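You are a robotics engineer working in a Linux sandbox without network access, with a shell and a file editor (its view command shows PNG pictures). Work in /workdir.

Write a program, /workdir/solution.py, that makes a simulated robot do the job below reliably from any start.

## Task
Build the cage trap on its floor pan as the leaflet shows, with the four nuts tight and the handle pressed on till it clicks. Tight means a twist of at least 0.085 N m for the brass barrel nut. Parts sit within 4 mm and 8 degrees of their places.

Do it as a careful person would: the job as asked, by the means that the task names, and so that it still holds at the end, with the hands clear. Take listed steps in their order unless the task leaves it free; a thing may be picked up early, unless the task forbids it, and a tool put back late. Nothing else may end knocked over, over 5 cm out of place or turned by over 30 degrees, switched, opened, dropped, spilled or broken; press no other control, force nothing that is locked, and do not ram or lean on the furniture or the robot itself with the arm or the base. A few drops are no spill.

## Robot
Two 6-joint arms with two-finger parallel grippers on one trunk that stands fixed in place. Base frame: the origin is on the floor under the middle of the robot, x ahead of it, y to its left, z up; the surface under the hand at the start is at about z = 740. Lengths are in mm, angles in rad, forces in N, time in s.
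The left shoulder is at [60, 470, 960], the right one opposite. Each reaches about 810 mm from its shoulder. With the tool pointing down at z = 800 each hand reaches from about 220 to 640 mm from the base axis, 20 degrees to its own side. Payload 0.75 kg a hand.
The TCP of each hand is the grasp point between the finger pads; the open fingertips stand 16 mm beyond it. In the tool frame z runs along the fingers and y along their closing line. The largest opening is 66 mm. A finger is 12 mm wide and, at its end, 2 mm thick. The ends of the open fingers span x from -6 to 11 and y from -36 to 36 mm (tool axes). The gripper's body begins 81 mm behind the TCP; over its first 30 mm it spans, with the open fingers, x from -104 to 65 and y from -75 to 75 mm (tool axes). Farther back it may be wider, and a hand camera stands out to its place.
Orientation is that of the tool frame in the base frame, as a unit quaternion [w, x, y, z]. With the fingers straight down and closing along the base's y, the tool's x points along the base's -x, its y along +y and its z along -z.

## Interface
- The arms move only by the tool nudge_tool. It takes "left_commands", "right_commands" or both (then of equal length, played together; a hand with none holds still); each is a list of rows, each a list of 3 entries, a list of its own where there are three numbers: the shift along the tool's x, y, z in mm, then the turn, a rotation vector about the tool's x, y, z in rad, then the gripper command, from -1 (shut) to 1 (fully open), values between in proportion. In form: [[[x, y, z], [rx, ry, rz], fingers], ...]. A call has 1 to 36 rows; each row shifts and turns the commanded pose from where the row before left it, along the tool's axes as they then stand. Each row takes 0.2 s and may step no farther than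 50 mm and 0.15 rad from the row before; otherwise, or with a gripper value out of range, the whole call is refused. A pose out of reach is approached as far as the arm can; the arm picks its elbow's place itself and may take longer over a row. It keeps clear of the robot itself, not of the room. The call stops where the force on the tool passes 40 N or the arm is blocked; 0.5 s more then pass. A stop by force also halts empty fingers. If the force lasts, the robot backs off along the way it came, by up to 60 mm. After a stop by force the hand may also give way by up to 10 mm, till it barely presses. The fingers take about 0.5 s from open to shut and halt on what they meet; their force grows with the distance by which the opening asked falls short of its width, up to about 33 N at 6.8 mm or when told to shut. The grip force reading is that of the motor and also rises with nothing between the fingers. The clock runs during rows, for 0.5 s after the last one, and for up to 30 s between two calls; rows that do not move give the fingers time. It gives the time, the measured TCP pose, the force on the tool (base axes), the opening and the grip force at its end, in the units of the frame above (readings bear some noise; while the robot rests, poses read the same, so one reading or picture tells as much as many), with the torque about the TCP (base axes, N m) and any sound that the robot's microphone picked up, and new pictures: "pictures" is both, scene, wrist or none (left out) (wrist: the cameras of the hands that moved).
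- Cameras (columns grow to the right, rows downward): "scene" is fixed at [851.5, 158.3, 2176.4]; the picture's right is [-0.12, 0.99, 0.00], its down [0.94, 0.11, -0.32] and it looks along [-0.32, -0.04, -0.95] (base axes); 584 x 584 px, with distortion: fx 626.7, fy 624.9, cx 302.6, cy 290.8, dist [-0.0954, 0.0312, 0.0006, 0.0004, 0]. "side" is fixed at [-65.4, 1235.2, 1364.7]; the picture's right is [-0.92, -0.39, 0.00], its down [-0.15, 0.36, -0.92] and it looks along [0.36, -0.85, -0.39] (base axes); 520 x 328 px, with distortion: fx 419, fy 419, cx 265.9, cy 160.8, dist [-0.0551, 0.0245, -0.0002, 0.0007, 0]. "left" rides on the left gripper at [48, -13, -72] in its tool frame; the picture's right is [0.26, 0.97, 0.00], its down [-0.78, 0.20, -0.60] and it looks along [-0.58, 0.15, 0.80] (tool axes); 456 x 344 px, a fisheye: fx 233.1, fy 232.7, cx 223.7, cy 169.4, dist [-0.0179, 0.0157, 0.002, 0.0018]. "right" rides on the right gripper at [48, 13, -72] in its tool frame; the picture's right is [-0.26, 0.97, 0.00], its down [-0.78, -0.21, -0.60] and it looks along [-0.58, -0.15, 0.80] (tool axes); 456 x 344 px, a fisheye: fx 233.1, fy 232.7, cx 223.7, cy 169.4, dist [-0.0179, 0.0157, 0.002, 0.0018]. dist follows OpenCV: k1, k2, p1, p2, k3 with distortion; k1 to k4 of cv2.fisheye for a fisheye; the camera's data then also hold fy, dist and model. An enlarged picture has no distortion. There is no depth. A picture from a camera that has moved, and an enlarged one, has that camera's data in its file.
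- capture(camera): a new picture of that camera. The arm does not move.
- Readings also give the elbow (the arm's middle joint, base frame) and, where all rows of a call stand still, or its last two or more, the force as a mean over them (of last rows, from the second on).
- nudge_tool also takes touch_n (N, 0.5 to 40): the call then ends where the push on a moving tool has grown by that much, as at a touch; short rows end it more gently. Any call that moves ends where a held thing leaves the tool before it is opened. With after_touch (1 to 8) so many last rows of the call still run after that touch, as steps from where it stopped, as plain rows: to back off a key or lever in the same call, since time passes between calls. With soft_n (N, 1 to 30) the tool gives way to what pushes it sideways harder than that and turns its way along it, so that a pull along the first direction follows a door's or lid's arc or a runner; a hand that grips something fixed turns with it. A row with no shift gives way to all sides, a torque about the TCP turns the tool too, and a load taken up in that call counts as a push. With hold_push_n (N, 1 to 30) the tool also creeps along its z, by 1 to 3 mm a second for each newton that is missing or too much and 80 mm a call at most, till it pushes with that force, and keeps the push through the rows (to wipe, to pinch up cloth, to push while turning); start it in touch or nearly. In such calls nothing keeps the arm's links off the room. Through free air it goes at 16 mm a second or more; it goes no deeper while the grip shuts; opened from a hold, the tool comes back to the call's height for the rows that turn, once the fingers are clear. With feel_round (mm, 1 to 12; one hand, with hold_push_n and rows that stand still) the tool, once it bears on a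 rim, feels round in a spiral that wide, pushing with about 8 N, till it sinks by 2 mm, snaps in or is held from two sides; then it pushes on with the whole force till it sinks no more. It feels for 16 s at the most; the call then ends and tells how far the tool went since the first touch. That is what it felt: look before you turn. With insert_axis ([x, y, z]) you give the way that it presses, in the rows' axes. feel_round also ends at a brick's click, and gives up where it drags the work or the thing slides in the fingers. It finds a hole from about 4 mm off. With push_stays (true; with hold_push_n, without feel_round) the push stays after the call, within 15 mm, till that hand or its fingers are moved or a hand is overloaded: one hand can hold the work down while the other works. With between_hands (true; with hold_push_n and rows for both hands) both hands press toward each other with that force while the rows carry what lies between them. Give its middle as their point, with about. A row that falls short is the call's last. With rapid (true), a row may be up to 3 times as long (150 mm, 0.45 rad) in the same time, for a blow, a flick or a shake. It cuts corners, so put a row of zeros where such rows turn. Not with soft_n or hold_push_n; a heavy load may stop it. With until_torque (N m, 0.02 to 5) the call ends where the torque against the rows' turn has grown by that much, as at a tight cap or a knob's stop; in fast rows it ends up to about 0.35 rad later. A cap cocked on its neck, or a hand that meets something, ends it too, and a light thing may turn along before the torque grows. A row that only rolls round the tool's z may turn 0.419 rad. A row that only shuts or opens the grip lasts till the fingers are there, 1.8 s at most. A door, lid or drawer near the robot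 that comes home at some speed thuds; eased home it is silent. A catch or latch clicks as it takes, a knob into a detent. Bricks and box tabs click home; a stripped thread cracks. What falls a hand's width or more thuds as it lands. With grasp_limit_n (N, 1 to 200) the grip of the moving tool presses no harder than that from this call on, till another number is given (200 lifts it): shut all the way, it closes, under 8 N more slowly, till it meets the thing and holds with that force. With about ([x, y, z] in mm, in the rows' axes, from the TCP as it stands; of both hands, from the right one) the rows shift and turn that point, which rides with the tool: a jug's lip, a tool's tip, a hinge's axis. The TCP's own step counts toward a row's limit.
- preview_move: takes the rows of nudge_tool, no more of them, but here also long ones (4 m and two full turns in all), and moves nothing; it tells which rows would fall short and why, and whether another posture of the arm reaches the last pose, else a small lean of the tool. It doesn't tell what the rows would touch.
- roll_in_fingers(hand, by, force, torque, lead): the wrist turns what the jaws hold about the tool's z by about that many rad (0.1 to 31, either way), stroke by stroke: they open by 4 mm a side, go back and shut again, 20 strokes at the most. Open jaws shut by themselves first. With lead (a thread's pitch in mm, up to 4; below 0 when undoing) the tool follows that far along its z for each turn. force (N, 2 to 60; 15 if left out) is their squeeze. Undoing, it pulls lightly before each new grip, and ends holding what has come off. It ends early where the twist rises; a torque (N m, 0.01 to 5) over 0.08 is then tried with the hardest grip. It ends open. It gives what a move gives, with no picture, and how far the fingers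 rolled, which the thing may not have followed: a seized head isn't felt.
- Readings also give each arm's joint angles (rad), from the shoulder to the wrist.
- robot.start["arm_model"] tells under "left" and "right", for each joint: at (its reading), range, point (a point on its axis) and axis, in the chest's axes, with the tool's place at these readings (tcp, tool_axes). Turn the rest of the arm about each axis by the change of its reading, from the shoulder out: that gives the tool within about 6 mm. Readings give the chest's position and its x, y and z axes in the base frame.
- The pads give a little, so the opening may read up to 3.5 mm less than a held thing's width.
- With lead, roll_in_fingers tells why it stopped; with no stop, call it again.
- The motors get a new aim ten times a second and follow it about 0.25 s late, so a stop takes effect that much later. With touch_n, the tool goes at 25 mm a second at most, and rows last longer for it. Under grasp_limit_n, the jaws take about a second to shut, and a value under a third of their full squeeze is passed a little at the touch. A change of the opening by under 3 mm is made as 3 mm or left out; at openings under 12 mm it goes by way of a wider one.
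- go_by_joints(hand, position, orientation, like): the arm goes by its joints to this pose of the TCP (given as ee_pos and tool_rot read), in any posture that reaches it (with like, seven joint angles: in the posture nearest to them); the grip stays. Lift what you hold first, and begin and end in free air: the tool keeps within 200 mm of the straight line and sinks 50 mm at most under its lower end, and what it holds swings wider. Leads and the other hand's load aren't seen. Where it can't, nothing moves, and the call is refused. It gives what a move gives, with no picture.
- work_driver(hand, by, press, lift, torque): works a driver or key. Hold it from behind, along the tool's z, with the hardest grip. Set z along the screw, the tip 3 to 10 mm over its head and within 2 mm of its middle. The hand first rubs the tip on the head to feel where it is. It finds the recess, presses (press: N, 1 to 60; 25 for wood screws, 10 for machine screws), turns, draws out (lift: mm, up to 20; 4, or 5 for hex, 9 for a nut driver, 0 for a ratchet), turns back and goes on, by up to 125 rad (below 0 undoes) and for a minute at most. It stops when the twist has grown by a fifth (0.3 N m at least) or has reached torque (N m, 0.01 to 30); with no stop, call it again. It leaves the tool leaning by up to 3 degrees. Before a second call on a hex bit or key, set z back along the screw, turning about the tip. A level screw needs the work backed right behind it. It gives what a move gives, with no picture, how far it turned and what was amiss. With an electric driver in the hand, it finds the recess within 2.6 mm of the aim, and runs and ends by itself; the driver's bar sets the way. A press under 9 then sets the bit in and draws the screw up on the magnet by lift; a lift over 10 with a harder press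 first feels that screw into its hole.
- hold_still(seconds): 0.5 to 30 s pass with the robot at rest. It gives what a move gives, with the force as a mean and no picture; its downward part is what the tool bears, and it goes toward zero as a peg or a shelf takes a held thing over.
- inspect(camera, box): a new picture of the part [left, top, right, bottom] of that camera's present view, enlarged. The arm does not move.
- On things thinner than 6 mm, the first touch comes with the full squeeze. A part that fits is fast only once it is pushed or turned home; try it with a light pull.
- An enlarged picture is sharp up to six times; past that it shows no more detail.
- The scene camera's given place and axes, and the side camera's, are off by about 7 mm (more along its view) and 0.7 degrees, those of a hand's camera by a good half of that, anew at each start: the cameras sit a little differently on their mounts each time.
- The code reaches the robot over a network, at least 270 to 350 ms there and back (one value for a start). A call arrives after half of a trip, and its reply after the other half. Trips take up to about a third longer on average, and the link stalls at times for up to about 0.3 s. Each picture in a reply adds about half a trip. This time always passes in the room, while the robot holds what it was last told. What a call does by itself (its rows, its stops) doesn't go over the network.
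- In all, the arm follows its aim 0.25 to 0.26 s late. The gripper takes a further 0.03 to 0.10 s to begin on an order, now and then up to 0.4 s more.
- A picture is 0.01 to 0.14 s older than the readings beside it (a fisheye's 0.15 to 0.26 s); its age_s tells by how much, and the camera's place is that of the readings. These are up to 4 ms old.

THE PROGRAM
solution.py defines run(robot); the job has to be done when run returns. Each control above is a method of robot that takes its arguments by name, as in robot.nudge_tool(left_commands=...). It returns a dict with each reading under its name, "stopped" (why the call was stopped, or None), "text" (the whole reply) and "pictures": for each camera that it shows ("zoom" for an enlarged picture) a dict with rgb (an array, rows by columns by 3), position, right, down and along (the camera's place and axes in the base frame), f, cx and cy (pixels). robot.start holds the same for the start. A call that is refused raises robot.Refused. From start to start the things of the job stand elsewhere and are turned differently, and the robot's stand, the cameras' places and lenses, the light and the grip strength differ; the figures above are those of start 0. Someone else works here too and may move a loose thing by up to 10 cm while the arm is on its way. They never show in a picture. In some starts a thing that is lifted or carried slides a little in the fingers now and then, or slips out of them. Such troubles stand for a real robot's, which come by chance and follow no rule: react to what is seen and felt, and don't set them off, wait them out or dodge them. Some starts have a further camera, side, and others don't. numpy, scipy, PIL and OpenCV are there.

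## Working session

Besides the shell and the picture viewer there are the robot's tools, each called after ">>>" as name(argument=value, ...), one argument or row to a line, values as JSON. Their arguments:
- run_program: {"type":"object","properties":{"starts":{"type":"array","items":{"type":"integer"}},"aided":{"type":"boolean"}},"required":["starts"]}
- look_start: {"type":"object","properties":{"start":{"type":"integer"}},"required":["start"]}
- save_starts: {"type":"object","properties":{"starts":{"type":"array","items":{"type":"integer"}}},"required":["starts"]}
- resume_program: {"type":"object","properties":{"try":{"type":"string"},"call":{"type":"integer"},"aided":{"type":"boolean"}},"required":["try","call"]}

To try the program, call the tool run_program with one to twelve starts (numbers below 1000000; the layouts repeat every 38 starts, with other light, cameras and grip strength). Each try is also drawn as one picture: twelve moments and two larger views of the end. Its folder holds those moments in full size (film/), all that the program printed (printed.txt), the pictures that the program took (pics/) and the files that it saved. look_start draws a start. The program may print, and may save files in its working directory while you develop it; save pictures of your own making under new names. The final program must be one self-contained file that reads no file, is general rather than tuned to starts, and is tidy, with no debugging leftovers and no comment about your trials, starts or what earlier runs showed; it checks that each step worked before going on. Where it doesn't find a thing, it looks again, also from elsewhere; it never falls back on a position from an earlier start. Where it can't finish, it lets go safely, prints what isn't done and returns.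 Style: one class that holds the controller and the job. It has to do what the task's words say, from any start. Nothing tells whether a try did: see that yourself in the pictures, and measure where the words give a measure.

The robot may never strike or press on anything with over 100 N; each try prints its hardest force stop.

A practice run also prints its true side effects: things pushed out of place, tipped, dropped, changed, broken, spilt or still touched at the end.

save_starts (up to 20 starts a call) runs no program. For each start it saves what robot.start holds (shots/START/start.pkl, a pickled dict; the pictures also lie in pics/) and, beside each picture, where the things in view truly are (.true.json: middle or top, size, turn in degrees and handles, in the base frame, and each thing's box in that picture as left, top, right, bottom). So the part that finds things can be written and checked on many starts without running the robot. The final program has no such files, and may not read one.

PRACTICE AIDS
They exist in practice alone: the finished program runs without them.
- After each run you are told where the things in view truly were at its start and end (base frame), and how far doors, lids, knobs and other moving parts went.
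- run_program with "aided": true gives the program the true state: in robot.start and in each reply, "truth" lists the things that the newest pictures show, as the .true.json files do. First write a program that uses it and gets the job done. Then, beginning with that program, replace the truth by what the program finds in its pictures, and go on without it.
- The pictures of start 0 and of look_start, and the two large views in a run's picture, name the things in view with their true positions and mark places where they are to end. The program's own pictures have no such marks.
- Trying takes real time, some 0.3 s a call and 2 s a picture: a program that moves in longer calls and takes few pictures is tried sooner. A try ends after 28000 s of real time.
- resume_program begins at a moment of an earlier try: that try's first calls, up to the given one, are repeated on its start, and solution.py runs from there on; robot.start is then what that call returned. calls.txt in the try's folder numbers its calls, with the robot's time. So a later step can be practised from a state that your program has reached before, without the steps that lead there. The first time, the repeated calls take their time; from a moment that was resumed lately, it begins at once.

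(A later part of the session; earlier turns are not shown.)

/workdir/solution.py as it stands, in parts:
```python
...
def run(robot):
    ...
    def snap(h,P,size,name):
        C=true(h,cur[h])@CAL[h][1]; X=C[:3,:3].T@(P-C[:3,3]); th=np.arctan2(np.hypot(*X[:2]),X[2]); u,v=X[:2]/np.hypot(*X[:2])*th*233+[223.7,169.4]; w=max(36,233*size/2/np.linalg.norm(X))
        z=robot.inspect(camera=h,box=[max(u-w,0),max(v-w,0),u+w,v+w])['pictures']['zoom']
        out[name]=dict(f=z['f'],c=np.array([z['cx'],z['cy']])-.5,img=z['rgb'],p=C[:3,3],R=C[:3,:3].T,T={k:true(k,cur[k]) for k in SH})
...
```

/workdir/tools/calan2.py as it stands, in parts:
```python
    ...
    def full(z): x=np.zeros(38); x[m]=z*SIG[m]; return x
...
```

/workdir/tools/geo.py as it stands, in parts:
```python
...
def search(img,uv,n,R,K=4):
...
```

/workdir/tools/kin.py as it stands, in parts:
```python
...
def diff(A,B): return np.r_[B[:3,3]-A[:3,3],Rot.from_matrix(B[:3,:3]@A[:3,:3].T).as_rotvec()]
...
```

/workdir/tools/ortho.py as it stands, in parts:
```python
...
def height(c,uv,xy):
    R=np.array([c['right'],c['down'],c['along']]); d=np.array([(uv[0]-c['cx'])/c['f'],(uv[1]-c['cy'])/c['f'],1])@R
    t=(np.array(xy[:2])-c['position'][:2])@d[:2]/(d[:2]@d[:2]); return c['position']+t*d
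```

View /workdir/v/grip.png

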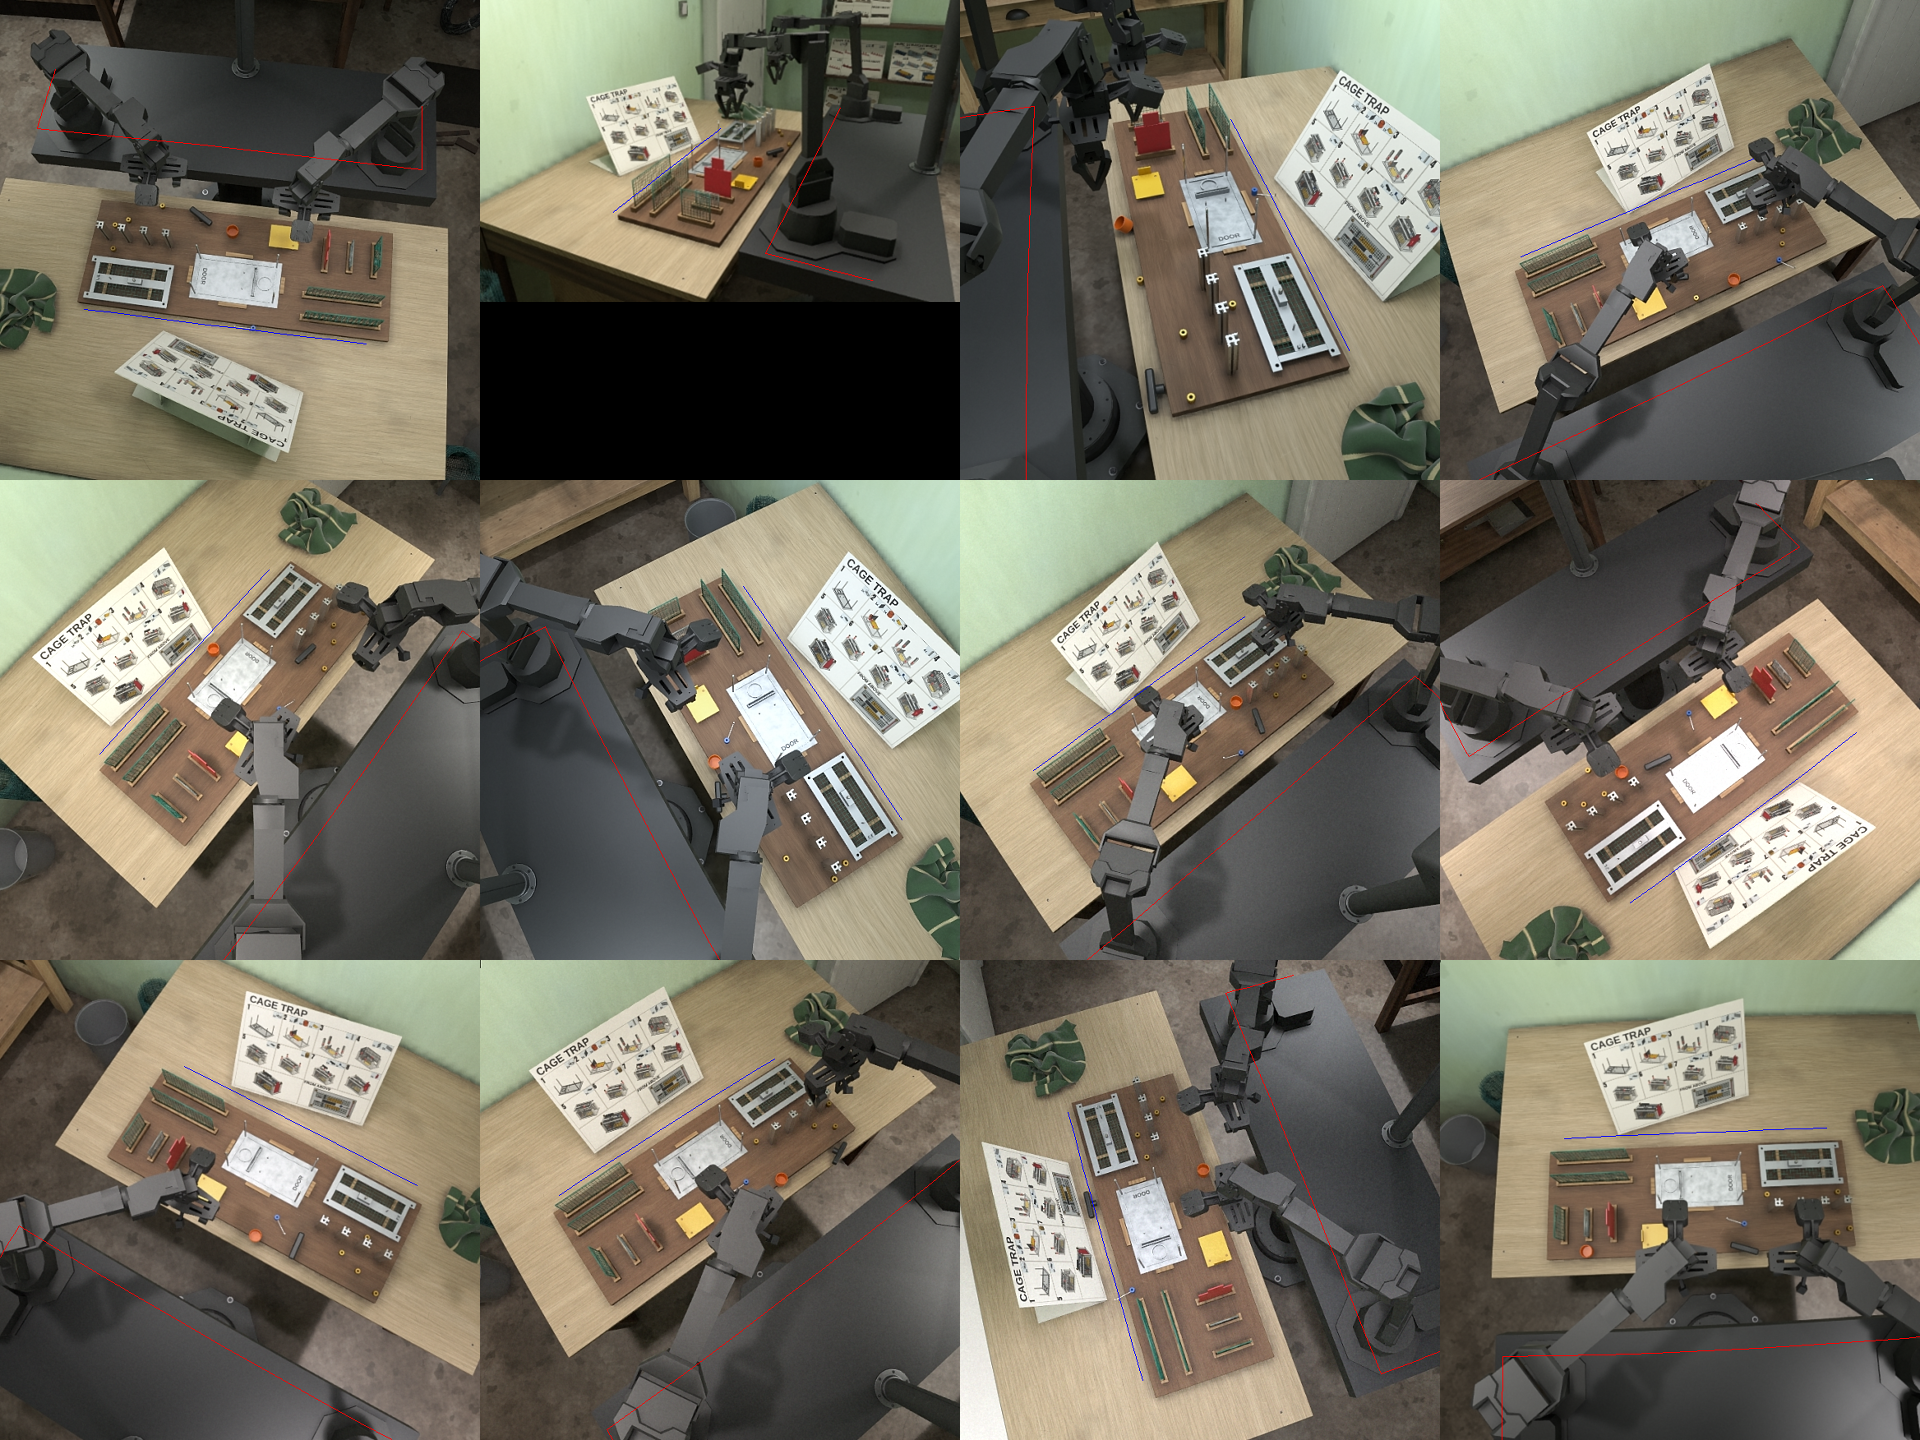

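```bash
mkdir -p /workdir/src && cd /workdir
cat > src/a_head.py <<'E'
"""Builds the cage trap on its floor pan with two arms.

Lengths are in mm, angles in rad. Poses are 4 x 4 matrices in the kit frame: its origin is on the
board under the middle of the pan, z points up and -y toward the trap's door.

The cameras and arms are first calibrated against the jig (board, racks and pan). Each part is then
found by fitting its edge model to pictures, gripped, measured again in the fingers, lowered into
its place and checked there.
"""
import itertools
from types import SimpleNamespace as Record

import cv2
import numpy as np
from numpy.linalg import inv, norm
from scipy.spatial.transform import Rotation

X, Y, Z = range(3)
SIDES = (-1, 1)
CORNERS = tuple(itertools.product(SIDES, SIDES))


# ---------------------------------------------------------------- poses

def shift(offset):
    """The translation by each offset."""
    pose = np.tile(np.eye(4), np.shape(offset)[:-1] + (1, 1))
    pose[..., :3, 3] = offset
    return pose


def rise(height):
    """The translation along z by each height."""
    return shift(np.multiply.outer(height, [0, 0, 1]))


def turn(axis, angle):
    """The rotation about a coordinate axis by each angle."""
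    pose = np.tile(np.eye(4), np.shape(angle) + (1, 1))
    a, b = (axis + 1) % 3, (axis + 2) % 3
    pose[..., a, a] = pose[..., b, b] = np.cos(angle)
    pose[..., b, a], pose[..., a, b] = np.sin(angle), -np.sin(angle)
    return pose


def motion(step, pivot=np.zeros(3)):
    """The rigid motion for each step: a shift and a rotation vector about the pivot."""
    pose = shift(step[..., :3] + pivot)
    pose[..., :3, :3] = Rotation.from_rotvec(step[..., 3:]).as_matrix()
    return pose @ shift(-pivot)


def between(start, end):
    """The shift and rotation vector that lead from one pose to another."""
    spin = Rotation.from_matrix(end[..., :3, :3] @ np.swapaxes(start[..., :3, :3], -1, -2))
    return np.concatenate([end[..., :3, 3] - start[..., :3, 3], spin.as_rotvec()], -1)


def apply(pose, points):
    """Points of a frame in the coordinates of its parent."""
    origin = pose[..., :3, 3] if np.ndim(points) == 1 else pose[..., None, :3, 3]
    return points @ np.swapaxes(pose[..., :3, :3], -1, -2) + origin


def unit(vectors):
    return vectors / (norm(vectors, axis=-1, keepdims=True) + 1e-12)


def grid(*axes):
    return np.array(list(itertools.product(*axes)), float)


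def spread(mm, rad):
    """The covariance of a step with these standard deviations."""
    return np.diag(np.r_[np.ones(3) * mm, np.ones(3) * rad] ** 2)


# ---------------------------------------------------------------- solids

def solid(x, y, z, axis=None, edges="all"):
    """A box, or the cylinder along an axis that fills it. An extent is (low, high) or a half width.

    edges tells what pictures show of it: "all", "sides" (a cylinder without its rims) or "none".
    """
    low, high = np.array([sorted(span) if np.ndim(span) else (-span, span) for span in (x, y, z)], float).T
    order = [X, Y, Z] if axis is None else [(axis + 1) % 3, (axis + 2) % 3, axis]
    pose = shift((low + high) / 2)
    pose[:3, :3] = np.eye(3)[:, order]
    return Record(pose=pose, half=((high - low) / 2)[order], round=axis is not None, edges=edges)


def placed(pose, solids):
    return [Record(**{**vars(each), "pose": pose @ each.pose}) for each in solids]


def at(x, y, *solids):
    return placed(shift([x, y, 0]), solids)


def packed(solids):
    """The poses, half sizes and roundness of solids as arrays."""
    return tuple(np.array([getattr(each, key) for each in solids]) for key in ("pose", "half", "round"))


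def distance(solids, points, limit=30.0):
    """The signed distance from each point to the nearest solid, up to a limit."""
    result = np.full(len(points), limit)
    poses, halves, rounds = packed(solids)
    centres, reaches = poses[:, :3, 3], np.einsum("nij,nj->ni", abs(poses[:, :3, :3]), halves) + limit
    for k in np.flatnonzero(((centres + reaches > points.min(0)) & (centres - reaches < points.max(0))).all(1)):
        near = np.flatnonzero(abs(points[:, Z] - centres[k, Z]) < reaches[k, Z])
        local = abs((points[near] - centres[k]) @ poses[k, :3, :3]).T
        if rounds[k]:
            gaps = np.array([np.hypot(local[X], local[Y]), local[Z]]) - halves[k, 1:, None]
        else:
            gaps = local - halves[k, :, None]
        result[near] = np.minimum(result[near], norm(np.maximum(gaps, 0), axis=0) + np.minimum(gaps.max(0), 0))
    return result


def hidden(solids, points, eye):
    """Whether a solid lies between each point and the eye."""
    poses, halves, rounds = packed(solids)
    centres = poses[:, :3, 3] - eye
    ray, k = np.nonzero((centres ** 2).sum(1) - (unit(points - eye) @ centres.T) ** 2 < (halves ** 2).sum(1))
    start = np.einsum("ni,nij->nj", -centres, poses[:, :3, :3])[k]
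    way = np.einsum("ni,nij->nj", points[ray] - eye, poses[k, :3, :3]) + 1e-9
    half, is_round = halves[k] - 0.15, rounds[k, None] & [True, True, False]
    square = (way[:, :2] ** 2).sum(1, keepdims=True)
    closest = -(start * way)[:, :2].sum(1, keepdims=True) / square
    chord = (half[:, :1] ** 2 - ((start + closest * way)[:, :2] ** 2).sum(1, keepdims=True)) / square
    middle = np.where(is_round, closest, -start / way)
    reach = np.where(is_round, np.sign(chord) * np.sqrt(abs(chord)), half / abs(way))
    crossed = np.maximum((middle - reach).max(1), 0) < np.minimum((middle + reach).min(1), 1)
    return np.bincount(ray[crossed], minlength=len(points)) > 0


def circle(radius, z):
    """Points about 0.7 mm apart on a level circle, and its tangents there."""
    angle = np.linspace(0, 2 * np.pi, int(9 * radius), endpoint=False)
    cos, sin = np.cos(angle), np.sin(angle)
    return np.c_[radius * cos, radius * sin, 0 * angle + z], np.c_[-sin, cos, 0 * angle]


def edge_samples(solids, holes):
    """Rows of point, tangent and radius; a radius marks an axis whose contour depends on the view."""
    rows = []
    for x, y, z, radius in holes:
        points, tangents = circle(radius, z)
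        rows.append(np.c_[points + [x, y, 0], tangents, np.zeros(len(points))])
    for each in solids:
        creases = []
        if each.round and each.edges != "none":
            axis = apply(each.pose, grid([0], [0], np.arange(0.5 - each.half[Z], each.half[Z])))
            rows += [np.c_[axis, np.tile([*each.pose[:3, Z], side * each.half[X]], (len(axis), 1))] for side in SIDES]
        if each.round and each.edges == "all":
            creases = [(*circle(each.half[X], side * each.half[Z]), np.eye(3)[Z]) for side in SIDES]
        elif each.edges == "all":
            for axis in (X, Y, Z):
                points = grid(*[np.arange(0.5 - h, h) if k == axis else (-h, h) for k, h in enumerate(each.half)])
                creases.append((points, np.tile(np.eye(3)[axis], (len(points), 1)), np.eye(3)[axis - 1]))
        for points, tangents, across in creases:
            # An edge shows where one or three of the four quarters around it are filled.
            quarters = [points + 0.2 * (a * across + b * np.cross(tangents, across)) for a, b in CORNERS]
            real = sum(distance(solids, apply(each.pose, quarter), 1.0) < 0 for quarter in quarters) % 2 == 1
            rows.append(np.c_[apply(each.pose, points), tangents @ each.pose[:3, :3].T, np.zeros(len(points))][real])
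    return np.concatenate(rows)


def skin(solids, spacing):
    """Points that cover the surfaces of solids."""
    patches = []
    for each in solids:
        points = grid(*[np.linspace(-1, 1, 2 + each.round + int(2 * h / spacing)) for h in each.half])
        points = points[abs(points).max(1) == 1]
        if each.round:
            points[:, :2] = unit(points[:, :2]) * abs(points[:, :2]).max(1, keepdims=True)
        patches.append(apply(each.pose, points * each.half))
    return np.concatenate(patches)


def shape(solids, holes=(), **facts):
    points = skin(solids, 6)
    low, high = points.min(0), points.max(0)
    return Record(solids=solids, edges=edge_samples(solids, holes), skin=points,
                  corners=grid(*zip(low, high)), middle=(low + high) / 2, **facts)


E
cat > src/b_kit.py <<'E'
# ---------------------------------------------------------------- the kit

def rack(x, y, half_length, yaw):
    """A wooden rack with a slot for one panel."""
    rails = [solid(half_length + 9, (2.2 * side, 9 * side), (0, 16)) for side in SIDES]
    ends = [solid(((half_length + 1) * side, (half_length + 9) * side), 2.2, (0, 16)) for side in SIDES]
    return placed(shift([x, y, 0]) @ turn(Z, yaw), rails + ends)


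def jig():
    """Everything that stays put: the board, the racks and the pan between its cleats."""
    solids = [solid((-199.7, 119.7), 439.7, (TABLE, 0)), solid(65.7, 124.7, (0, 3)),
              solid(42, (47, 57), (3, 17)), *at(0, 82, solid(22, 22, (3, 8.5), Z)),
              *rack(20, 300, 102, np.pi / 2), *rack(85, 300, 102, np.pi / 2),
              *rack(-105, 385, 44, 0), *rack(-105, 315, 38, 0), *rack(-105, 245, 44, 0)]
    for side in SIDES:
        solids += at(73 * side, 0, solid(5.8, 39.8, (0, 7.9))) + at(0, 132 * side, solid(24.8, 5.8, (0, 7.9)))
        solids += at(52 * side, 0, solid(1.4, 102, (3, 7))) + at(0, 110 * side, solid(44, 1.4, (3, 7)))
        solids += at(24 * side, 20, solid(2, 2, (3, 13.5), Z))
        solids += at(45, -300 + 66 * side, solid(60, 5, (0, 12), edges="none"))
    for x, y in RODS:
        solids += at(x, y, solid(2.5, 2.5, (3, ROD_TOP - 1), Z, "sides"))
    return shape(solids + at(-145, 122.5, solid(36, 36, (0, 8), edges="none")), [(0, 82, 8.5, 18)])


def grasps(points, headings, tilts):
    """Tool poses that pinch at each point: closing level across a heading and leaning along it."""
    table = np.array([(*point, heading, tilt) for point in points for heading in headings for tilt in tilts])
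    heading, tilt = np.radians(table[:, 3:].T)
    return shift(table[:, :3]) @ turn(Z, heading) @ turn(Y, np.pi - tilt) @ shift(-PINCH)


def mesh_panel(half_length, height):
    frame = [solid(half_length, 1.5, (z, z + 3), X, "sides") for z in (0, height - 3)]
    frame += [solid((half_length * side, (half_length - 3) * side), 1.5, (0, height), Z, "sides") for side in SIDES]
    return shape(frame + [solid(half_length - 4, 0.6, (4, height - 4), edges="none")])


def post():
    lips = [solid((7, 13), (2.1 * side, 7 * side), (0, 105)) for side in SIDES]
    return shape([solid(7, 7, (0, 105))] + lips + placed(turn(Z, -np.pi / 2), lips),
                 [(0, 0, 0, 3.2), (0, 0, 105, 3.2)])


def roof():
    solids = [solid(46, (104, 120), (0, 3)), solid(46, (-106, -94), (0, 3)), solid(12, (-94, 104), (0, 3)),
              solid(7.8, (0, 40), (3, 20)), *at(0, 20, solid(4, 4, (20, 31.5), Z)),
              *at(0, -52, solid(2, 2, (3, 21.5), Z))]
    for side in SIDES:
        solids += [solid((46 * side, 63 * side), 120, (0, 3)), solid((2.5 * side, 6.3 * side), (-93, -87), (3, 11)),
                   solid((13 * side, 45 * side), (-93, 103), (0.5, 1.5), edges="none")]
    return shape(solids, [(x, y, z, 3.5) for x, y in RODS for z in (0, 3)])


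def treadle():
    return shape([solid(34, 42.5, (0, 2)), solid(16, (39.5, 42.5), (2, 24))],
                 [(24 * side, 27.5, 2, 3.1) for side in SIDES])


def shutter():
    return shape([solid(44, 1.5, (0, 100)), solid(20, 1.5, (100, 135))])


def cup():
    return shape([solid(17, 17, (0, 26), Z)], [(0, 0, 26, 15.5)])


def nut():
    return shape([solid(6.9, 6.9, (0, 16), Z)], [(0, 0, 0, 3.3), (0, 0, 16, 3.3)])


def lever():
    return shape([solid(7, 7, (0, 16), Z), solid(1.5, (-52, -7), (1, 4), Y, "sides"),
                  solid(1.5, (-53.5, -50.5), (2, 14), Z)], [(0, 0, 0, 3), (0, 0, 16, 3)])


def handle():
    return shape([solid(7, 39.5, (13, 26)), solid(9, 9, (0, 13), Z)])


TABLE = -18.0
RODS = ((52, 110), (52, -110), (-52, 110), (-52, -110))
ROD_TOP = 122.0
PINCH = np.array([3.0, 0.0, 11.0])  # the middle of the pads' contact, in the tool frame


# ---------------------------------------------------------------- the robot

LINKS = ((Z, (0, 0, 0)), (Y, (0, 0, 0)), (Y, (59.55, 0, 300)), (Z, (0, 0, 300)), (Y, (0, 0, 0)), (Z, (0, 0, 199.7)))
JOINT_LOW = np.array([-2.2, -1.6, 0.36, -2.6, 0.25, -2.98])
JOINT_HIGH = np.array([2.2, 1.2, 2.75, 2.6, 2.13, 2.98])
MASSES = ((1, 0.9, (42, 0, 210)), (2, 0.35, (0, 0, 120)), (3, 0.45, (0, 0, -45)), (5, 0.9, (-8, 0, -115)))  # link, kg
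SAG = np.array([0, 2.3, 1.9, 10, 7, 10]) * 1e-3  # rad that a joint yields for each N m
STICTION = np.array([2.5, 5, 5.5, 3.3, 3.5, 3.5]) * 1e-3  # rad by which a moving joint trails its command
STICTION_GAIN = np.array([0, 1.1, 0, 0, 0, 0]) * 1e-3  # and what each N m adds to that
WIDE = 66.0


def chain(joints):
    """The frame after each joint, from the shoulder; the last one is the tool's."""
    frames = [np.eye(4)]
    for k, (axis, offset) in enumerate(LINKS):
        frames.append(frames[-1] @ shift(offset) @ turn(axis, joints[..., k]))
    return np.stack(frames[1:], -3)


def hinges(frames):
    """A point on each joint's axis, and that axis."""
    return frames[..., :3, 3], np.stack([frames[..., k, :3, axis] for k, (axis, _) in enumerate(LINKS)], -2)


def unchain(tools):
    """The joint angles for tool poses in the shoulder's frame; out of reach the arm is stretched."""
    (ahead, _, up), forearm, hand = LINKS[2][1], LINKS[3][1][Z], LINKS[5][1][Z]
    upper, bend = np.hypot(ahead, up), np.arctan2(ahead, up)
    x, y, z = np.moveaxis(apply(tools, np.array([0, 0, -hand])), -1, 0)
    elbow = np.arccos(np.clip((x * x + y * y + z * z - upper ** 2 - forearm ** 2) / (2 * upper * forearm), -1, 1))
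    waist = np.arctan2(y, x)
    lean = np.arctan2(np.hypot(x, y), z) - np.arctan2(forearm * np.sin(elbow), upper + forearm * np.cos(elbow))
    wrist = turn(Y, -lean - elbow) @ turn(Z, -waist) @ tools
    return np.stack([waist, lean - bend, elbow + bend, np.arctan2(wrist[..., 1, 2], wrist[..., 0, 2]),
                     np.arccos(np.clip(wrist[..., 2, 2], -1, 1)), np.arctan2(wrist[..., 2, 1], -wrist[..., 2, 0])], -1)


def gravity_torque(joints, load):
    """The torque (N m) that the arm's weight and a load (kg) put on each joint."""
    frames = chain(joints)
    pivots, axes = hinges(frames)
    torque = np.zeros(joints.shape)
    for link, mass, centre in MASSES + ((5, load, PINCH),):
        levers = apply(frames[..., link, :, :], np.array(centre))[..., None, :] - pivots
        torque[..., :link + 1] += (np.cross(levers, [0, 0, -9.81e-3 * mass]) * axes).sum(-1)[..., :link + 1]
    return torque


def finger_section(z):
    """A finger's span in x, and in y from its tip's inner face, at this z of the tool."""
    stations = ((-80, -24, 22, 8, 30), (-55, -28, 28, 8, 30), (-35, -21, 20, 5.5, 26), (16, -2.5, 8.5, 0, 2))
    heights, *spans = np.transpose(stations)
    return np.reshape([np.interp(z, heights, span) for span in spans], (2, 2))


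def finger_solids(opening):
    """Boxes that enclose both fingers."""
    solids = []
    for back, front in itertools.pairwise((-80, -55, -38, -22, -10, 0, 9, 16.5)):
        both = np.c_[finger_section(back), finger_section(front)]
        x, y = np.c_[both.min(1), both.max(1)]
        solids += [solid(x, side * (y + opening / 2), (back, front)) for side in SIDES]
    return solids


def finger_skin():
    """Points on the shut finger at +y, closer together toward its tip."""
    slices = [(z, solid(*finger_section(z), (z, z))) for z in (16, 12, 7, 1, -6, -14, -23, -33, -44, -56, -70)]
    return np.concatenate([np.unique(skin([section], 4 + (16 - z) / 7), axis=0) for z, section in slices])


PALM = [solid((-23, 21), 76, (-110, -79)), solid((-39, 28), 30, (-138, -88)), solid((-70, -39), 16, (-140, -112)),
        solid((-114, -65), 27, (-147, -99))]
LENS = [solid((20, 64), 28, (-94, -66))]
LIMBS = ((1, solid((-30, 85), 45, (0, 330))), (2, solid(25, 40, (0, 180))), (3, solid(24, 48, (-120, 22))),
         (4, solid((-25, 42), 36, (0, 62))))
STAND = [solid((-400, 175), 610, (-200, -124)), solid((-260, -140), 60, (-124, 900), Z)]  # in the chest's frame
STAND += [solid((-30, 150), (380 * side, 560 * side), (-124, 25), Z) for side in SIDES]
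ROOM = [solid((-245, 700), 900, (TABLE - 40, TABLE)), solid((160, 500), 380, (TABLE, 60)),
        solid((180, 500), 380, (60, 150)), solid((205, 500), 380, (150, 320)), solid((20, 320), (-760, -470), (TABLE, 35))]


E
cat > src/c_motion.py <<'E'
class TrapBuilder:
    """The controller and the job. A step that fails raises RuntimeError and is then tried again."""

    def __init__(self, robot):
        self.robot = robot
        self.random = np.random.default_rng(0)
        self.jig = Record(name="jig", shape=jig(), pose=np.eye(4))
        self.parts = []
        self.scenery = []
        self.finger, self.palm = finger_skin(), skin(PALM + LENS, 18)
        self.limbs = [(link, skin([limb], 30)) for link, limb in LIMBS[1:]]
        self.cameras = {name: self.new_camera(name) for name in robot.start["pictures"]}
        self.arms = [self.cameras["left"], self.cameras["right"]]
        self.fixed = [camera for camera in self.cameras.values() if not camera.moves]
        self.note(robot.start)

    def new_camera(self, name):
        """A camera as the robot reports it. An arm and the camera on its hand share one record."""
        start = self.robot.start
        picture = start["pictures"][name]
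        camera = Record(name=name, moves=name in ("left", "right"), lens=picture, joints=None, sightings=[],
                        nominal_base=self.picture_pose(picture), nominal_mount=np.eye(4), error=np.zeros(18),
                        doubt=np.r_[[15] * 3, [0.02] * 3, [1e-6] * 12])
        if camera.moves:
            camera.nominal_mount = inv(self.tool_reading(name, start)) @ camera.nominal_base
            camera.nominal_base = shift(np.add(start["chest position"], [60, 470 if name == "left" else -470, 0]))
            camera.doubt = np.r_[[10] * 3, [0.007] * 3, 0.015, 0.012, 0.015, 0.05, 0.04, 0.05, [4] * 3, [0.006] * 3]
            camera.command, camera.jaws, camera.held, camera.grip = None, WIDE, None, None
        camera.base, camera.mount, camera.zero = camera.nominal_base, camera.nominal_mount, np.zeros(6)
        camera.covariance = np.diag(camera.doubt ** 2)
        return camera

    # ------------------------------------------------------------ readings

    @staticmethod
    def picture_pose(picture):
        pose = shift(picture["position"])
        pose[:3, :3] = Rotation.from_matrix([picture[key] for key in ("right", "down", "along")]).as_matrix().T
        return pose

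    @staticmethod
    def tool_reading(name, reply):
        pose = shift(reply[name + "_ee_pos"])
        pose[:3, :3] = Rotation.from_quat(np.roll(reply[name + "_tool_rot"], -1)).as_matrix()
        return pose

    def note(self, reply):
        """Takes in a reply's readings; joint angles and tool pose are fused, since both are rounded."""
        self.reply = reply
        for arm in self.arms:
            mirror = -1 if arm.name == "left" else 1
            joints = np.delete(reply[arm.name + "_joint angles"], 2) * [mirror, 1, 1, mirror, 1, mirror]
            frames = self.shoulder(arm) @ chain(joints)
            pivots, axes = hinges(frames)
            slopes = np.c_[np.cross(axes, pivots[-1] - pivots) / 100, axes]
            miss = between(frames[-1], self.tool_reading(arm.name, reply)) / [100, 100, 100, 1, 1, 1]
            arm.joints = joints + np.linalg.solve(slopes @ slopes.T + np.eye(6), slopes @ miss)
            arm.opening = reply[arm.name + "_opening"]
            if arm.held:
                arm.held.pose = self.tool(arm) @ arm.grip

    @staticmethod
    def shoulder(arm):
        """The shoulder in the robot's base frame."""
        return shift([60, 470 if arm.name == "left" else -470, 960])

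    def other(self, arm):
        return self.arms[arm is self.arms[0]]

    @staticmethod
    def frames(arm, joints=None):
        return arm.base @ chain((arm.joints if joints is None else joints) + arm.zero)

    def tool(self, arm, joints=None):
        return self.frames(arm, joints)[..., -1, :, :]

    @staticmethod
    def solve(arm, tools):
        """The joint readings that put the tool at these poses."""
        return unchain(inv(arm.base) @ tools) - arm.zero

    @staticmethod
    def leeway(joints):
        """How far each posture is from the joints' limits and from the hand meeting its own forearm."""
        fold = 2.2 - 0.47 * np.clip(1.5 * np.cos(joints[..., 5] - np.pi) - 0.2, 0, 1) - joints[..., 4]
        return np.minimum(np.minimum(joints - JOINT_LOW, JOINT_HIGH - joints).min(-1), fold)

    # ------------------------------------------------------------ collisions

    def arm_solids(self, arm, joints=None, opening=None, lens=True):
        frames = self.frames(arm, joints)
        hand = PALM + LENS * lens + finger_solids(arm.opening if opening is None else opening)
        return placed(frames[-1], hand) + [placed(frames[link], [limb])[0] for link, limb in LIMBS]

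    def kit_solids(self, *without):
        bodies = [body for body in [self.jig] + self.parts
                  if body.pose is not None and not any(body is each for each in without)]
        return [each for body in bodies for each in placed(body.pose, body.shape.solids)] + self.scenery

    def obstacles(self, arm, *without):
        return self.kit_solids(arm.held, *without) + self.arm_solids(self.other(arm))

    def hand_points(self, opening):
        """Points on the hand, and the gap that each has to keep: least at the fingertips."""
        points = np.concatenate([(self.finger + [0, opening / 2, 0]) * [1, side, 1] for side in SIDES] + [self.palm])
        return points, 0.8 + 0.07 * (16 - points[:, Z])

    def clearance(self, arm, postures, solids, opening, load=None, limit=12.0):
        """The room that the arm, and a load given as points in the tool frame, has in each posture."""
        frames = self.frames(arm, np.atleast_2d(postures))
        groups = [(5, *self.hand_points(opening))] + [(link, points, 15) for link, points in self.limbs]
        groups += [] if load is None else [(5, load, 1)]
        points = np.concatenate([apply(frames[:, link], local) for link, local, _ in groups], 1)
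        gaps = np.concatenate([np.broadcast_to(gap, len(local)) for _, local, gap in groups])
        return (distance(solids, points.reshape(-1, 3), limit + 15).reshape(len(frames), -1) - gaps).min(1)

    def sweep(self, arm, start, end, step):
        """Postures on the straight way in joint space, about a step (mm at the hand) apart."""
        count = int(2 + abs(end - start) @ [600, 500, 400, 150, 250, 120] / step)
        return np.linspace(start, end, count)

    def route(self, arm, goal, margin=14.0):
        """Postures that lead round all obstacles to the goal, or None."""
        solids, opening = self.obstacles(arm), max(arm.opening, arm.jaws)
        load = apply(arm.grip, arm.held.shape.skin) if arm.held else None
        ends = np.array([arm.joints, goal])
        end_tools = self.tool(arm, ends)
        end_room = self.clearance(arm, ends, solids, opening, load, margin) - 1

        def is_free(start, end):
            for step in (90, 16):
                postures = self.sweep(arm, start, end, step)
                away = norm(self.tool(arm, postures)[:, None, :3, 3] - end_tools[:, :3, 3], axis=2)
                needed = np.minimum((end_room + 0.12 * away).min(1), margin)
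                if (self.leeway(postures).min() < min(self.leeway(ends).min(), 0) - 0.02
                        or (self.clearance(arm, postures, solids, opening, load, margin + 1) < needed).any()):
                    return False
            return True

        if is_free(*ends):
            return [goal]
        branches = [[ends[0]], [ends[1]]]
        for attempt in range(60):
            side, scale = attempt % 2, attempt // 2
            offset = self.random.normal(0, 5 * scale, 3) + [-12 * (scale % 5), 0, 45 + 40 * (scale % 5)]
            via = self.solve(arm, shift(offset) @ end_tools[side]) + self.random.normal(0, 0.01 * scale, 6)
            via = np.clip(via, JOINT_LOW + 0.05, JOINT_HIGH - [0.05, 0.05, 0.05, 0.05, 0.4 * (scale % 2), 0.05])
            if is_free(ends[side], via):
                branches[side].append(via)
                for partner in branches[1 - side]:
                    if is_free(via, partner):
                        return ([partner, via] if side else [via, partner]) + [goal]
        return None

    # ------------------------------------------------------------ motion

    def synchronise(self, arm, joints):
        """Gives the arm an absolute command, from which rows can be reckoned."""
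        pose = self.shoulder(arm) @ chain(joints)[-1]
        orientation = np.roll(Rotation.from_matrix(pose[:3, :3]).as_quat(), 1)
        self.note(self.robot.go_by_joints(hand=arm.name, position=pose[:3, 3].tolist(), orientation=orientation.tolist(),
                                          like=list(self.reply[arm.name + "_joint angles"])))
        arm.command = joints

    def commands_for(self, arm, postures):
        """Joint commands that lead the soft arm through these postures in spite of sag and friction."""
        torque = gravity_torque(postures, arm.held.shape.mass if arm.held else 0)
        heading = np.clip(np.diff(postures, axis=0, prepend=[arm.joints]) / 3e-4, -1, 1)
        return postures - SAG * torque + heading * (STICTION + STICTION_GAIN * abs(torque))

    def send(self, arm, commands, jaws=None, **options):
        """Plays one row for each joint command, with the jaws' opening for each row or for all."""
        tools = chain(np.vstack([arm.command, commands]))[:, -1]
        steps = between(np.eye(4), inv(tools[:-1]) @ tools[1:]).round(7)
        jaws = np.broadcast_to(arm.jaws if jaws is None else jaws, len(steps))
        rows = [[step[:3].tolist(), step[3:].tolist(), float(2 * gap / WIDE - 1)] for step, gap in zip(steps, jaws)]
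        for first in range(0, len(rows), 36):
            self.note(self.robot.nudge_tool(**{arm.name + "_commands": rows[first:first + 36]}, **options))
            last = min(first + 36, len(rows)) - 1
            arm.command, arm.jaws = commands[last], jaws[last]
            if self.reply["stopped"]:
                reason = self.reply["stopped"]
                self.synchronise(arm, self.commands_for(arm, arm.joints[None])[0])
                raise RuntimeError(f"the {arm.name} arm was stopped: {reason}")

    def follow(self, arm, postures, jaws=None):
        """Moves through the postures, one a row, and then eases the joints so that they stay there."""
        commands = self.commands_for(arm, np.vstack([postures, postures[-1]]))
        self.send(arm, np.insert(commands, -1, commands[-2], 0), jaws)

    def paced(self, arm, postures, mm, rad):
        """A dense path resampled to rows of at most this shift and turn, easing in and out."""
        tools = self.tool(arm, postures)
        steps = between(tools[:-1], tools[1:])
        rows = np.max([norm(steps[:, :3], axis=1) / mm, norm(steps[:, 3:], axis=1) / rad,
                       abs(np.diff(postures, axis=0)).max(1) / (2 * rad)], 0)
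        clock = np.r_[0, np.cumsum(rows + 1e-6)]
        count = np.arange(np.ceil(clock[-1] + 1.2) if clock[-1] > 0.3 else 1)
        ticks = np.cumsum(np.minimum(np.minimum(0.6 + count, 0.4 + 0.4 * count[::-1]), 1))
        return np.stack([np.interp(ticks / ticks[-1] * clock[-1], clock, column) for column in postures.T], 1)

    def travel(self, arm, goal, jaws=None, margin=14.0):
        """Moves through free air to a posture."""
        stops = self.route(arm, goal, margin)
        if stops is None:
            raise RuntimeError(f"the {arm.name} arm has no free way")
        way = np.concatenate([self.sweep(arm, a, b, 10) for a, b in itertools.pairwise([arm.joints] + stops)])
        self.follow(arm, self.paced(arm, way, 36, 0.125), jaws)

    def line(self, arm, goal):
        """The postures on the tool's straight way to a pose."""
        start = self.tool(arm)
        postures = self.solve(arm, motion(np.linspace(0, 1, 20)[:, None] * between(start, goal), start[:3, 3]) @ start)
        if self.leeway(postures).min() < -0.07 or abs(np.diff(postures, axis=0)).max() > 0.5:
            raise RuntimeError(f"the {arm.name} arm does not reach")
        return postures

    def glide(self, arm, goal, pace=15.0, jaws=None):
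        """Moves the tool straight to a pose, by this many mm a row."""
        self.follow(arm, self.paced(arm, self.line(arm, goal), pace, 0.1), jaws)

    def settle(self, arm, goal, points=PINCH[None], tolerance=0.7):
        """Corrects the tool's pose till these points of the tool frame are where the goal has them."""
        for _ in range(6):
            if norm(apply(self.tool(arm), points) - apply(goal, points), axis=1).max() < tolerance:
                break
            self.follow(arm, self.solve(arm, goal)[None])

    def set_jaws(self, arm, opening, **options):
        self.send(arm, arm.command[None], opening, **options)

E
cat > src/d_vision.py <<'E'
    # ------------------------------------------------------------ pictures

    def camera_pose(self, camera, joints=None):
        return (self.tool(camera, joints) if camera.moves else camera.base) @ camera.mount

    @staticmethod
    def raw_pixels(camera, local):
        """Where points of a camera's frame lie in its whole picture."""
        lens = camera.lens
        angle = np.arctan2(norm(local[..., :2], axis=-1, keepdims=True), local[..., 2:])
        radius = angle if lens.get("model") == "fisheye" else np.tan(np.minimum(angle, 1.0))
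        k1, k2 = lens.get("dist", (0, 0))[:2]
        radius = radius * (1 + k1 * radius ** 2 + k2 * radius ** 4)
        return unit(local[..., :2]) * radius * lens["f"] + [lens["cx"], lens["cy"]]

    def look(self, camera, points, margin=12.0):
        """An enlarged picture of these points and a margin (mm) round them, or None if they are out of view."""
        pose = self.camera_pose(camera)
        local = apply(inv(pose), points)
        size = np.array(camera.lens["rgb"].shape[1::-1])
        pixels, border = self.raw_pixels(camera, local), margin * camera.lens["f"] / norm(local, axis=1).mean()
        low, high = np.clip([pixels.min(0) - border, pixels.max(0) + border], 0, size)
        if (high - low).min() < 1.2 * border:
            return None
        side = np.clip((high - low).max(), size.max() / 6, 250 if camera.moves else size.min())
        corner = np.clip((low + high - side) / 2, 0, size - side)
        picture = self.robot.inspect(camera=camera.name, box=[int(v) for v in (*corner, *(corner + side))])
        return self.new_view(camera, picture["pictures"]["zoom"])

    def new_view(self, camera, picture):
        """A picture with its camera's pose and with the arms as they stood in it."""
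        arms = [each for arm in self.arms for each in self.arm_solids(arm, lens=arm is not camera)]
        return Record(camera=camera, joints=camera.joints, pose=self.camera_pose(camera), arms=arms, maps={},
                      image=picture["rgb"].astype(np.float32), focal=picture["f"],
                      centre=np.array([picture["cx"], picture["cy"]]) - 0.5, size=np.array(picture["rgb"].shape[1::-1]))

    @staticmethod
    def project(view, points, pose=np.eye(4)):
        local = apply(inv(view.pose) @ pose, points)
        return local[..., :2] / np.maximum(local[..., 2:], 1) * view.focal + view.centre

    def outline(self, view, form, pose, solids):
        """The edge points of a shape that a view should show, with their pixels and normals."""
        eye = view.pose[:3, 3]
        points, tangents = apply(pose, form.edges[:, :3]), form.edges[:, 3:6] @ pose[:3, :3].T
        points = points + form.edges[:, 6:] * unit(np.cross(tangents, eye - points))
        pixels = self.project(view, points)
        normals = unit(self.project(view, points + 0.1 * tangents) - pixels)[:, ::-1] * [-1, 1]
        slants = np.round(np.arctan2(normals[:, 1], normals[:, 0]) * 8 / np.pi).astype(int) % 8
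        keep = np.flatnonzero(((pixels > 5) & (pixels < view.size - 6)).all(1))
        keep = self.random.permutation(keep)[:3000]
        keep = keep[~hidden(solids + view.arms + placed(pose, form.solids), points[keep], eye)]
        cells = (pixels[keep] // 4) @ [8, 8000] + slants[keep]
        keep = keep[np.sort(np.unique(cells, return_index=True)[1])]
        return Record(view=view, points=points[keep], pixels=pixels[keep], normals=normals[keep], slants=slants[keep])

    @staticmethod
    def edge_map(view, blur):
        """For eight directions, how much more edge there is near each pixel than around it."""
        if not view.maps:
            image = cv2.GaussianBlur(view.image, (0, 0), 0.9)
            across, down = cv2.Sobel(image, -1, 1, 0) / 4, cv2.Sobel(image, -1, 0, 1) / 4
            xx, xy, yy = (across * across).sum(2), (across * down).sum(2), (down * down).sum(2)
            strength = np.clip((np.sqrt(xx + yy) - 5) / 25, 0, 1)
            view.maps[0] = [np.float32(strength * ((c * c * xx + 2 * c * s * xy + s * s * yy) / (xx + yy + 1e-3)) ** 4)
                            for c, s in ((np.cos(a), np.sin(a)) for a in np.arange(8, dtype=np.float32) * np.pi / 8)]
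        if blur not in view.maps:
            near = [cv2.GaussianBlur(layer, (0, 0), blur) for layer in view.maps[0]]
            window = (8 * blur + 9,) * 2
            view.maps[blur] = np.array([layer - cv2.blur(layer, window) for layer in near]) * np.hypot(1, blur / 1.5)
            view.maps[blur][:, [0, -1]] = view.maps[blur][:, :, [0, -1]] = 0
        return view.maps[blur]

    def rate(self, outlines, motions, blur, count=160):
        """How well the outlines lie on edges after each motion."""
        total = np.zeros(len(motions))
        for line in outlines:
            pixels = self.project(line.view, line.points[:count], motions)
            pixels = np.clip(pixels + 0.5, 0, line.view.size - 1).astype(int)
            values = self.edge_map(line.view, blur)[line.slants[:count], pixels[..., 1], pixels[..., 0]]
            total += values.sum(1) * max(1, len(line.points) / count)
        return total / max(sum(len(line.points) for line in outlines), 20)

    @staticmethod
    def slopes(line, pivot):
        """How many pixels each edge point moves along its normal for each component of a step."""
        local = apply(inv(line.view.pose), line.points)
        ahead = -(line.normals * local[:, :2]).sum(1) / local[:, Z]
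        slope = (np.c_[line.normals, ahead] * line.view.focal / local[:, 2:]) @ line.view.pose[:3, :3].T
        return np.c_[slope, np.cross(line.points - pivot, slope)]

    @staticmethod
    def crossings(line, reach):
        """The offsets (pixels) and strengths of the edges along each point's normal."""
        steps = np.arange(-reach - 2, reach + 3)
        tangents = line.normals[:, None, ::-1] * [1, -1]
        track = line.pixels[:, None] + steps[:, None] * line.normals[:, None]
        strips = np.array([cv2.remap(line.view.image, np.float32(track + side * tangents), None, cv2.INTER_LINEAR,
                                     borderMode=cv2.BORDER_REPLICATE) for side in (-2, 0, 2)])
        change = norm(strips.mean(0)[:, 2:] - strips.mean(0)[:, :-2], axis=2)
        before, peak, after = change[:, :-2], change[:, 1:-1], change[:, 2:]
        askew = norm(strips[2] - strips[0], axis=2)[:, 2:-2]
        is_peak = (peak > before) & (peak >= after)
        offsets = steps[2:-2] + is_peak * 0.5 * (before - after) / np.minimum(before - 2 * peak + after, -1e-6)
        return offsets, is_peak * np.clip((peak - 0.7 * askew - 4) / 20, 0, 1)

    def hunt(self, outlines, pivot, prior):
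        """The step within a prior that lays the outlines on edges best, by a narrowing random search."""
        root = np.linalg.cholesky(prior)
        slopes = np.concatenate([self.slopes(line, pivot) for line in outlines]) @ root
        _, widths, axes = np.linalg.svd(slopes / np.sqrt(len(slopes)), full_matrices=False)
        best, reach = np.zeros((1, 6)), np.full(6, 1.2)
        for blur in [size for size in (8, 4, 2) if size < widths[0] / 2] + [2, 1, 1]:
            count = int(np.clip(60 * np.prod(np.maximum(reach * widths / blur, 1)), 600, 12000))
            tries = np.r_[best, best[np.arange(count) % len(best)] + self.random.normal(size=(count, 6)) * reach]
            scores = np.concatenate([self.rate(outlines, motion(batch @ axes @ root.T, pivot), blur)
                                     for batch in np.array_split(tries, 1 + count // 1500)])
            best = tries[np.argsort(0.002 * (tries ** 2).sum(1) - scores)[:6 * blur]]
            reach = np.minimum(0.9 * blur / (widths + 1e-9), 0.6)
        return best[0] @ axes @ root.T

    def align(self, views, form, pose, prior, solids, pivot=None, search=True):
        """Fits a shape's pose to the edges in the views; the prior is that of a step about the pivot."""
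        pivot = apply(pose, form.middle) if pivot is None else pivot
        fit = Record(pose=pose, step=np.zeros(6), match=0.0, count=0, information=np.zeros((6, 6)), covariance=prior)
        for blur in [None] * search + [2.0, 1.1, 0.8]:
            outlines = [self.outline(view, form, fit.pose, solids) for view in views]
            outlines = [line for line in outlines if len(line.points) > 8]
            if not outlines:
                break
            if blur is None:
                fit.step = self.hunt(outlines, pivot, prior)
            else:
                self.refine(fit, outlines, pivot + fit.step[:3], prior, blur)
            fit.pose = motion(fit.step, pivot) @ pose
        return fit

    def refine(self, fit, outlines, pivot, prior, blur):
        """Improves a fit by least squares over the edges near its outlines, weighted by how near they are."""
        slopes = np.concatenate([self.slopes(line, pivot) for line in outlines])
        offsets, strengths = np.concatenate([self.crossings(line, int(3 * blur + 1)) for line in outlines], 1)
        offsets += (slopes @ fit.step)[:, None]
        trust = min(1.0, 60 / len(slopes))  # neighbouring points share their errors
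        for _ in range(8):
            weights = strengths * np.exp(-0.5 * ((offsets - (slopes @ fit.step)[:, None]) / blur) ** 2)
            weights /= weights.sum(1, keepdims=True) + 0.15
            fit.information = trust * slopes.T @ (slopes * weights.sum(1, keepdims=True)) / blur ** 2
            fit.covariance = inv(fit.information + inv(prior))
            fit.step = fit.covariance @ (trust * slopes.T @ (weights * offsets).sum(1) / blur ** 2)
        fit.match, fit.count = weights.sum() / len(slopes), len(slopes)

    # ------------------------------------------------------------ calibration

    def sensitivity(self, camera, joints):
        """How a camera's pose changes with the errors of its base, its joints' zeros and its mount."""
        pose = self.camera_pose(camera, joints)
        pivots, axes = hinges(self.frames(camera, joints)) if camera.moves else np.zeros((2, 6, 3))
        pivots, axes = np.r_[[camera.base[:3, 3]] * 3, pivots], np.r_[np.eye(3), axes]
        turns = np.c_[np.cross(axes, pose[:3, 3] - pivots), axes]
        return np.c_[np.eye(6, 3), turns.T, np.kron(np.eye(2), pose[:3, :3])]

    def camera_doubt(self, camera, joints):
        slopes = self.sensitivity(camera, joints)
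        return slopes @ camera.covariance @ slopes.T + JITTER

    def register(self, views):
        """Fits the jig in views from one standpoint, and recalibrates their camera if it is found."""
        camera, pose = views[0].camera, views[0].pose
        prior = 2 * self.camera_doubt(camera, views[0].joints)
        fit = self.align(views, self.jig.shape, np.eye(4), prior, self.kit_solids(self.jig), pose[:3, 3])
        if fit.match < 0.4 or fit.count < 150:
            return False
        weight = np.linalg.solve(np.eye(6) + fit.information @ JITTER, fit.information)
        measured = np.linalg.solve(fit.information + inv(spread(50, 0.3)), inv(fit.covariance) @ fit.step)
        camera.sightings.append((views[0].joints, inv(motion(measured, pose[:3, 3])) @ pose, weight))
        self.recalibrate(camera)
        for view in views:
            view.pose = self.camera_pose(camera, view.joints)
        return True

    def recalibrate(self, camera):
        """Finds the errors that explain all of a camera's sightings best, discounting stray ones."""
        for round_ in range(6):
            information, pull = np.diag(camera.doubt ** -2), -camera.error / camera.doubt ** 2
            for joints, pose, weight in camera.sightings:
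                miss, slopes = between(self.camera_pose(camera, joints), pose), self.sensitivity(camera, joints)
                if round_ > 1:
                    weight = weight / (1 + miss @ weight @ miss / 30)
                information += slopes.T @ weight @ slopes
                pull += slopes.T @ weight @ miss
            camera.covariance = inv(information)
            camera.error = camera.error + camera.covariance @ pull
            camera.base = motion(camera.error[:6], camera.nominal_base[:3, 3]) @ camera.nominal_base
            camera.zero, camera.mount = camera.error[6:12], camera.nominal_mount @ motion(camera.error[12:])

E
sed -i 's/^WIDE = 66.0/WIDE = 66.0\nJITTER = spread(0.12, 0.0006)  # what the readings leave open of a camera'"'"'s pose/' src/b_kit.py
cat > tools/build.py <<'E'
import glob,sys,os
os.chdir('/workdir')
src=''.join(open(f).read() for f in sorted(glob.glob('src/[a-z]_*.py')))
open('core.py','w').write(src)
if len(sys.argv)>1:
    if sys.argv[1]=='final': open('solution.py','w').write(src)
    else: open('solution.py','w').write(src+'\n\n'+open('dev/harness.py').read()+'\n\n'+open(f'dev/{sys.argv[2]}.py').read())
E
mkdir -p dev; python3 tools/build.py && time python3 -c "
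import core,pickle
from types import SimpleNamespace as R
b=core.TrapBuilder(R(start=pickle.load(open('shots/0/start.pkl','rb'))))
print(len(b.jig.shape.edges),len(b.finger),len(b.palm),[len(p) for _,p in b.limbs],b.arms[0].joints,core.unchain(core.chain(b.arms[0].joints)[-1]))
import numpy as np
for s in range(20): print(pickle.load(open(f'shots/{s}/start.pkl','rb'))['chest position'],end='')
"
```

```text
19020 146 334 [84, 78, 56] [-7.03421299e-01  1.09621926e-01  1.56672023e+00  2.59985556e-04
  1.47970538e+00 -7.00726949e-01] [-7.03421299e-01  1.09621926e-01  1.56672023e+00  2.59985556e-04
  1.47970538e+00 -7.00726949e-01]
[-0.0, 0.0, 959.9][-0.0, -0.1, 959.9][-0.2, -0.1, 960.1][0.1, 0.0, 960.0][0.1, -0.2, 960.2][0.1, 0.0, 959.9][-0.0, -0.0, 960.0][0.1, 0.1, 960.1][0.0, -0.1, 960.0][-0.0, 0.1, 959.9][0.1, -0.2, 959.9][0.1, -0.0, 960.1][-0.0, -0.1, 959.9][0.2, -0.1, 960.1][-0.1, -0.0, 960.0][-0.1, -0.1, 959.8][0.0, -0.0, 960.1][0.1, 0.1, 959.8][0.0, 0.1, 960.0][0.0, -0.1, 959.9]
real	0m0.733s
user	0m0.762s
sys	0m0.091s
```

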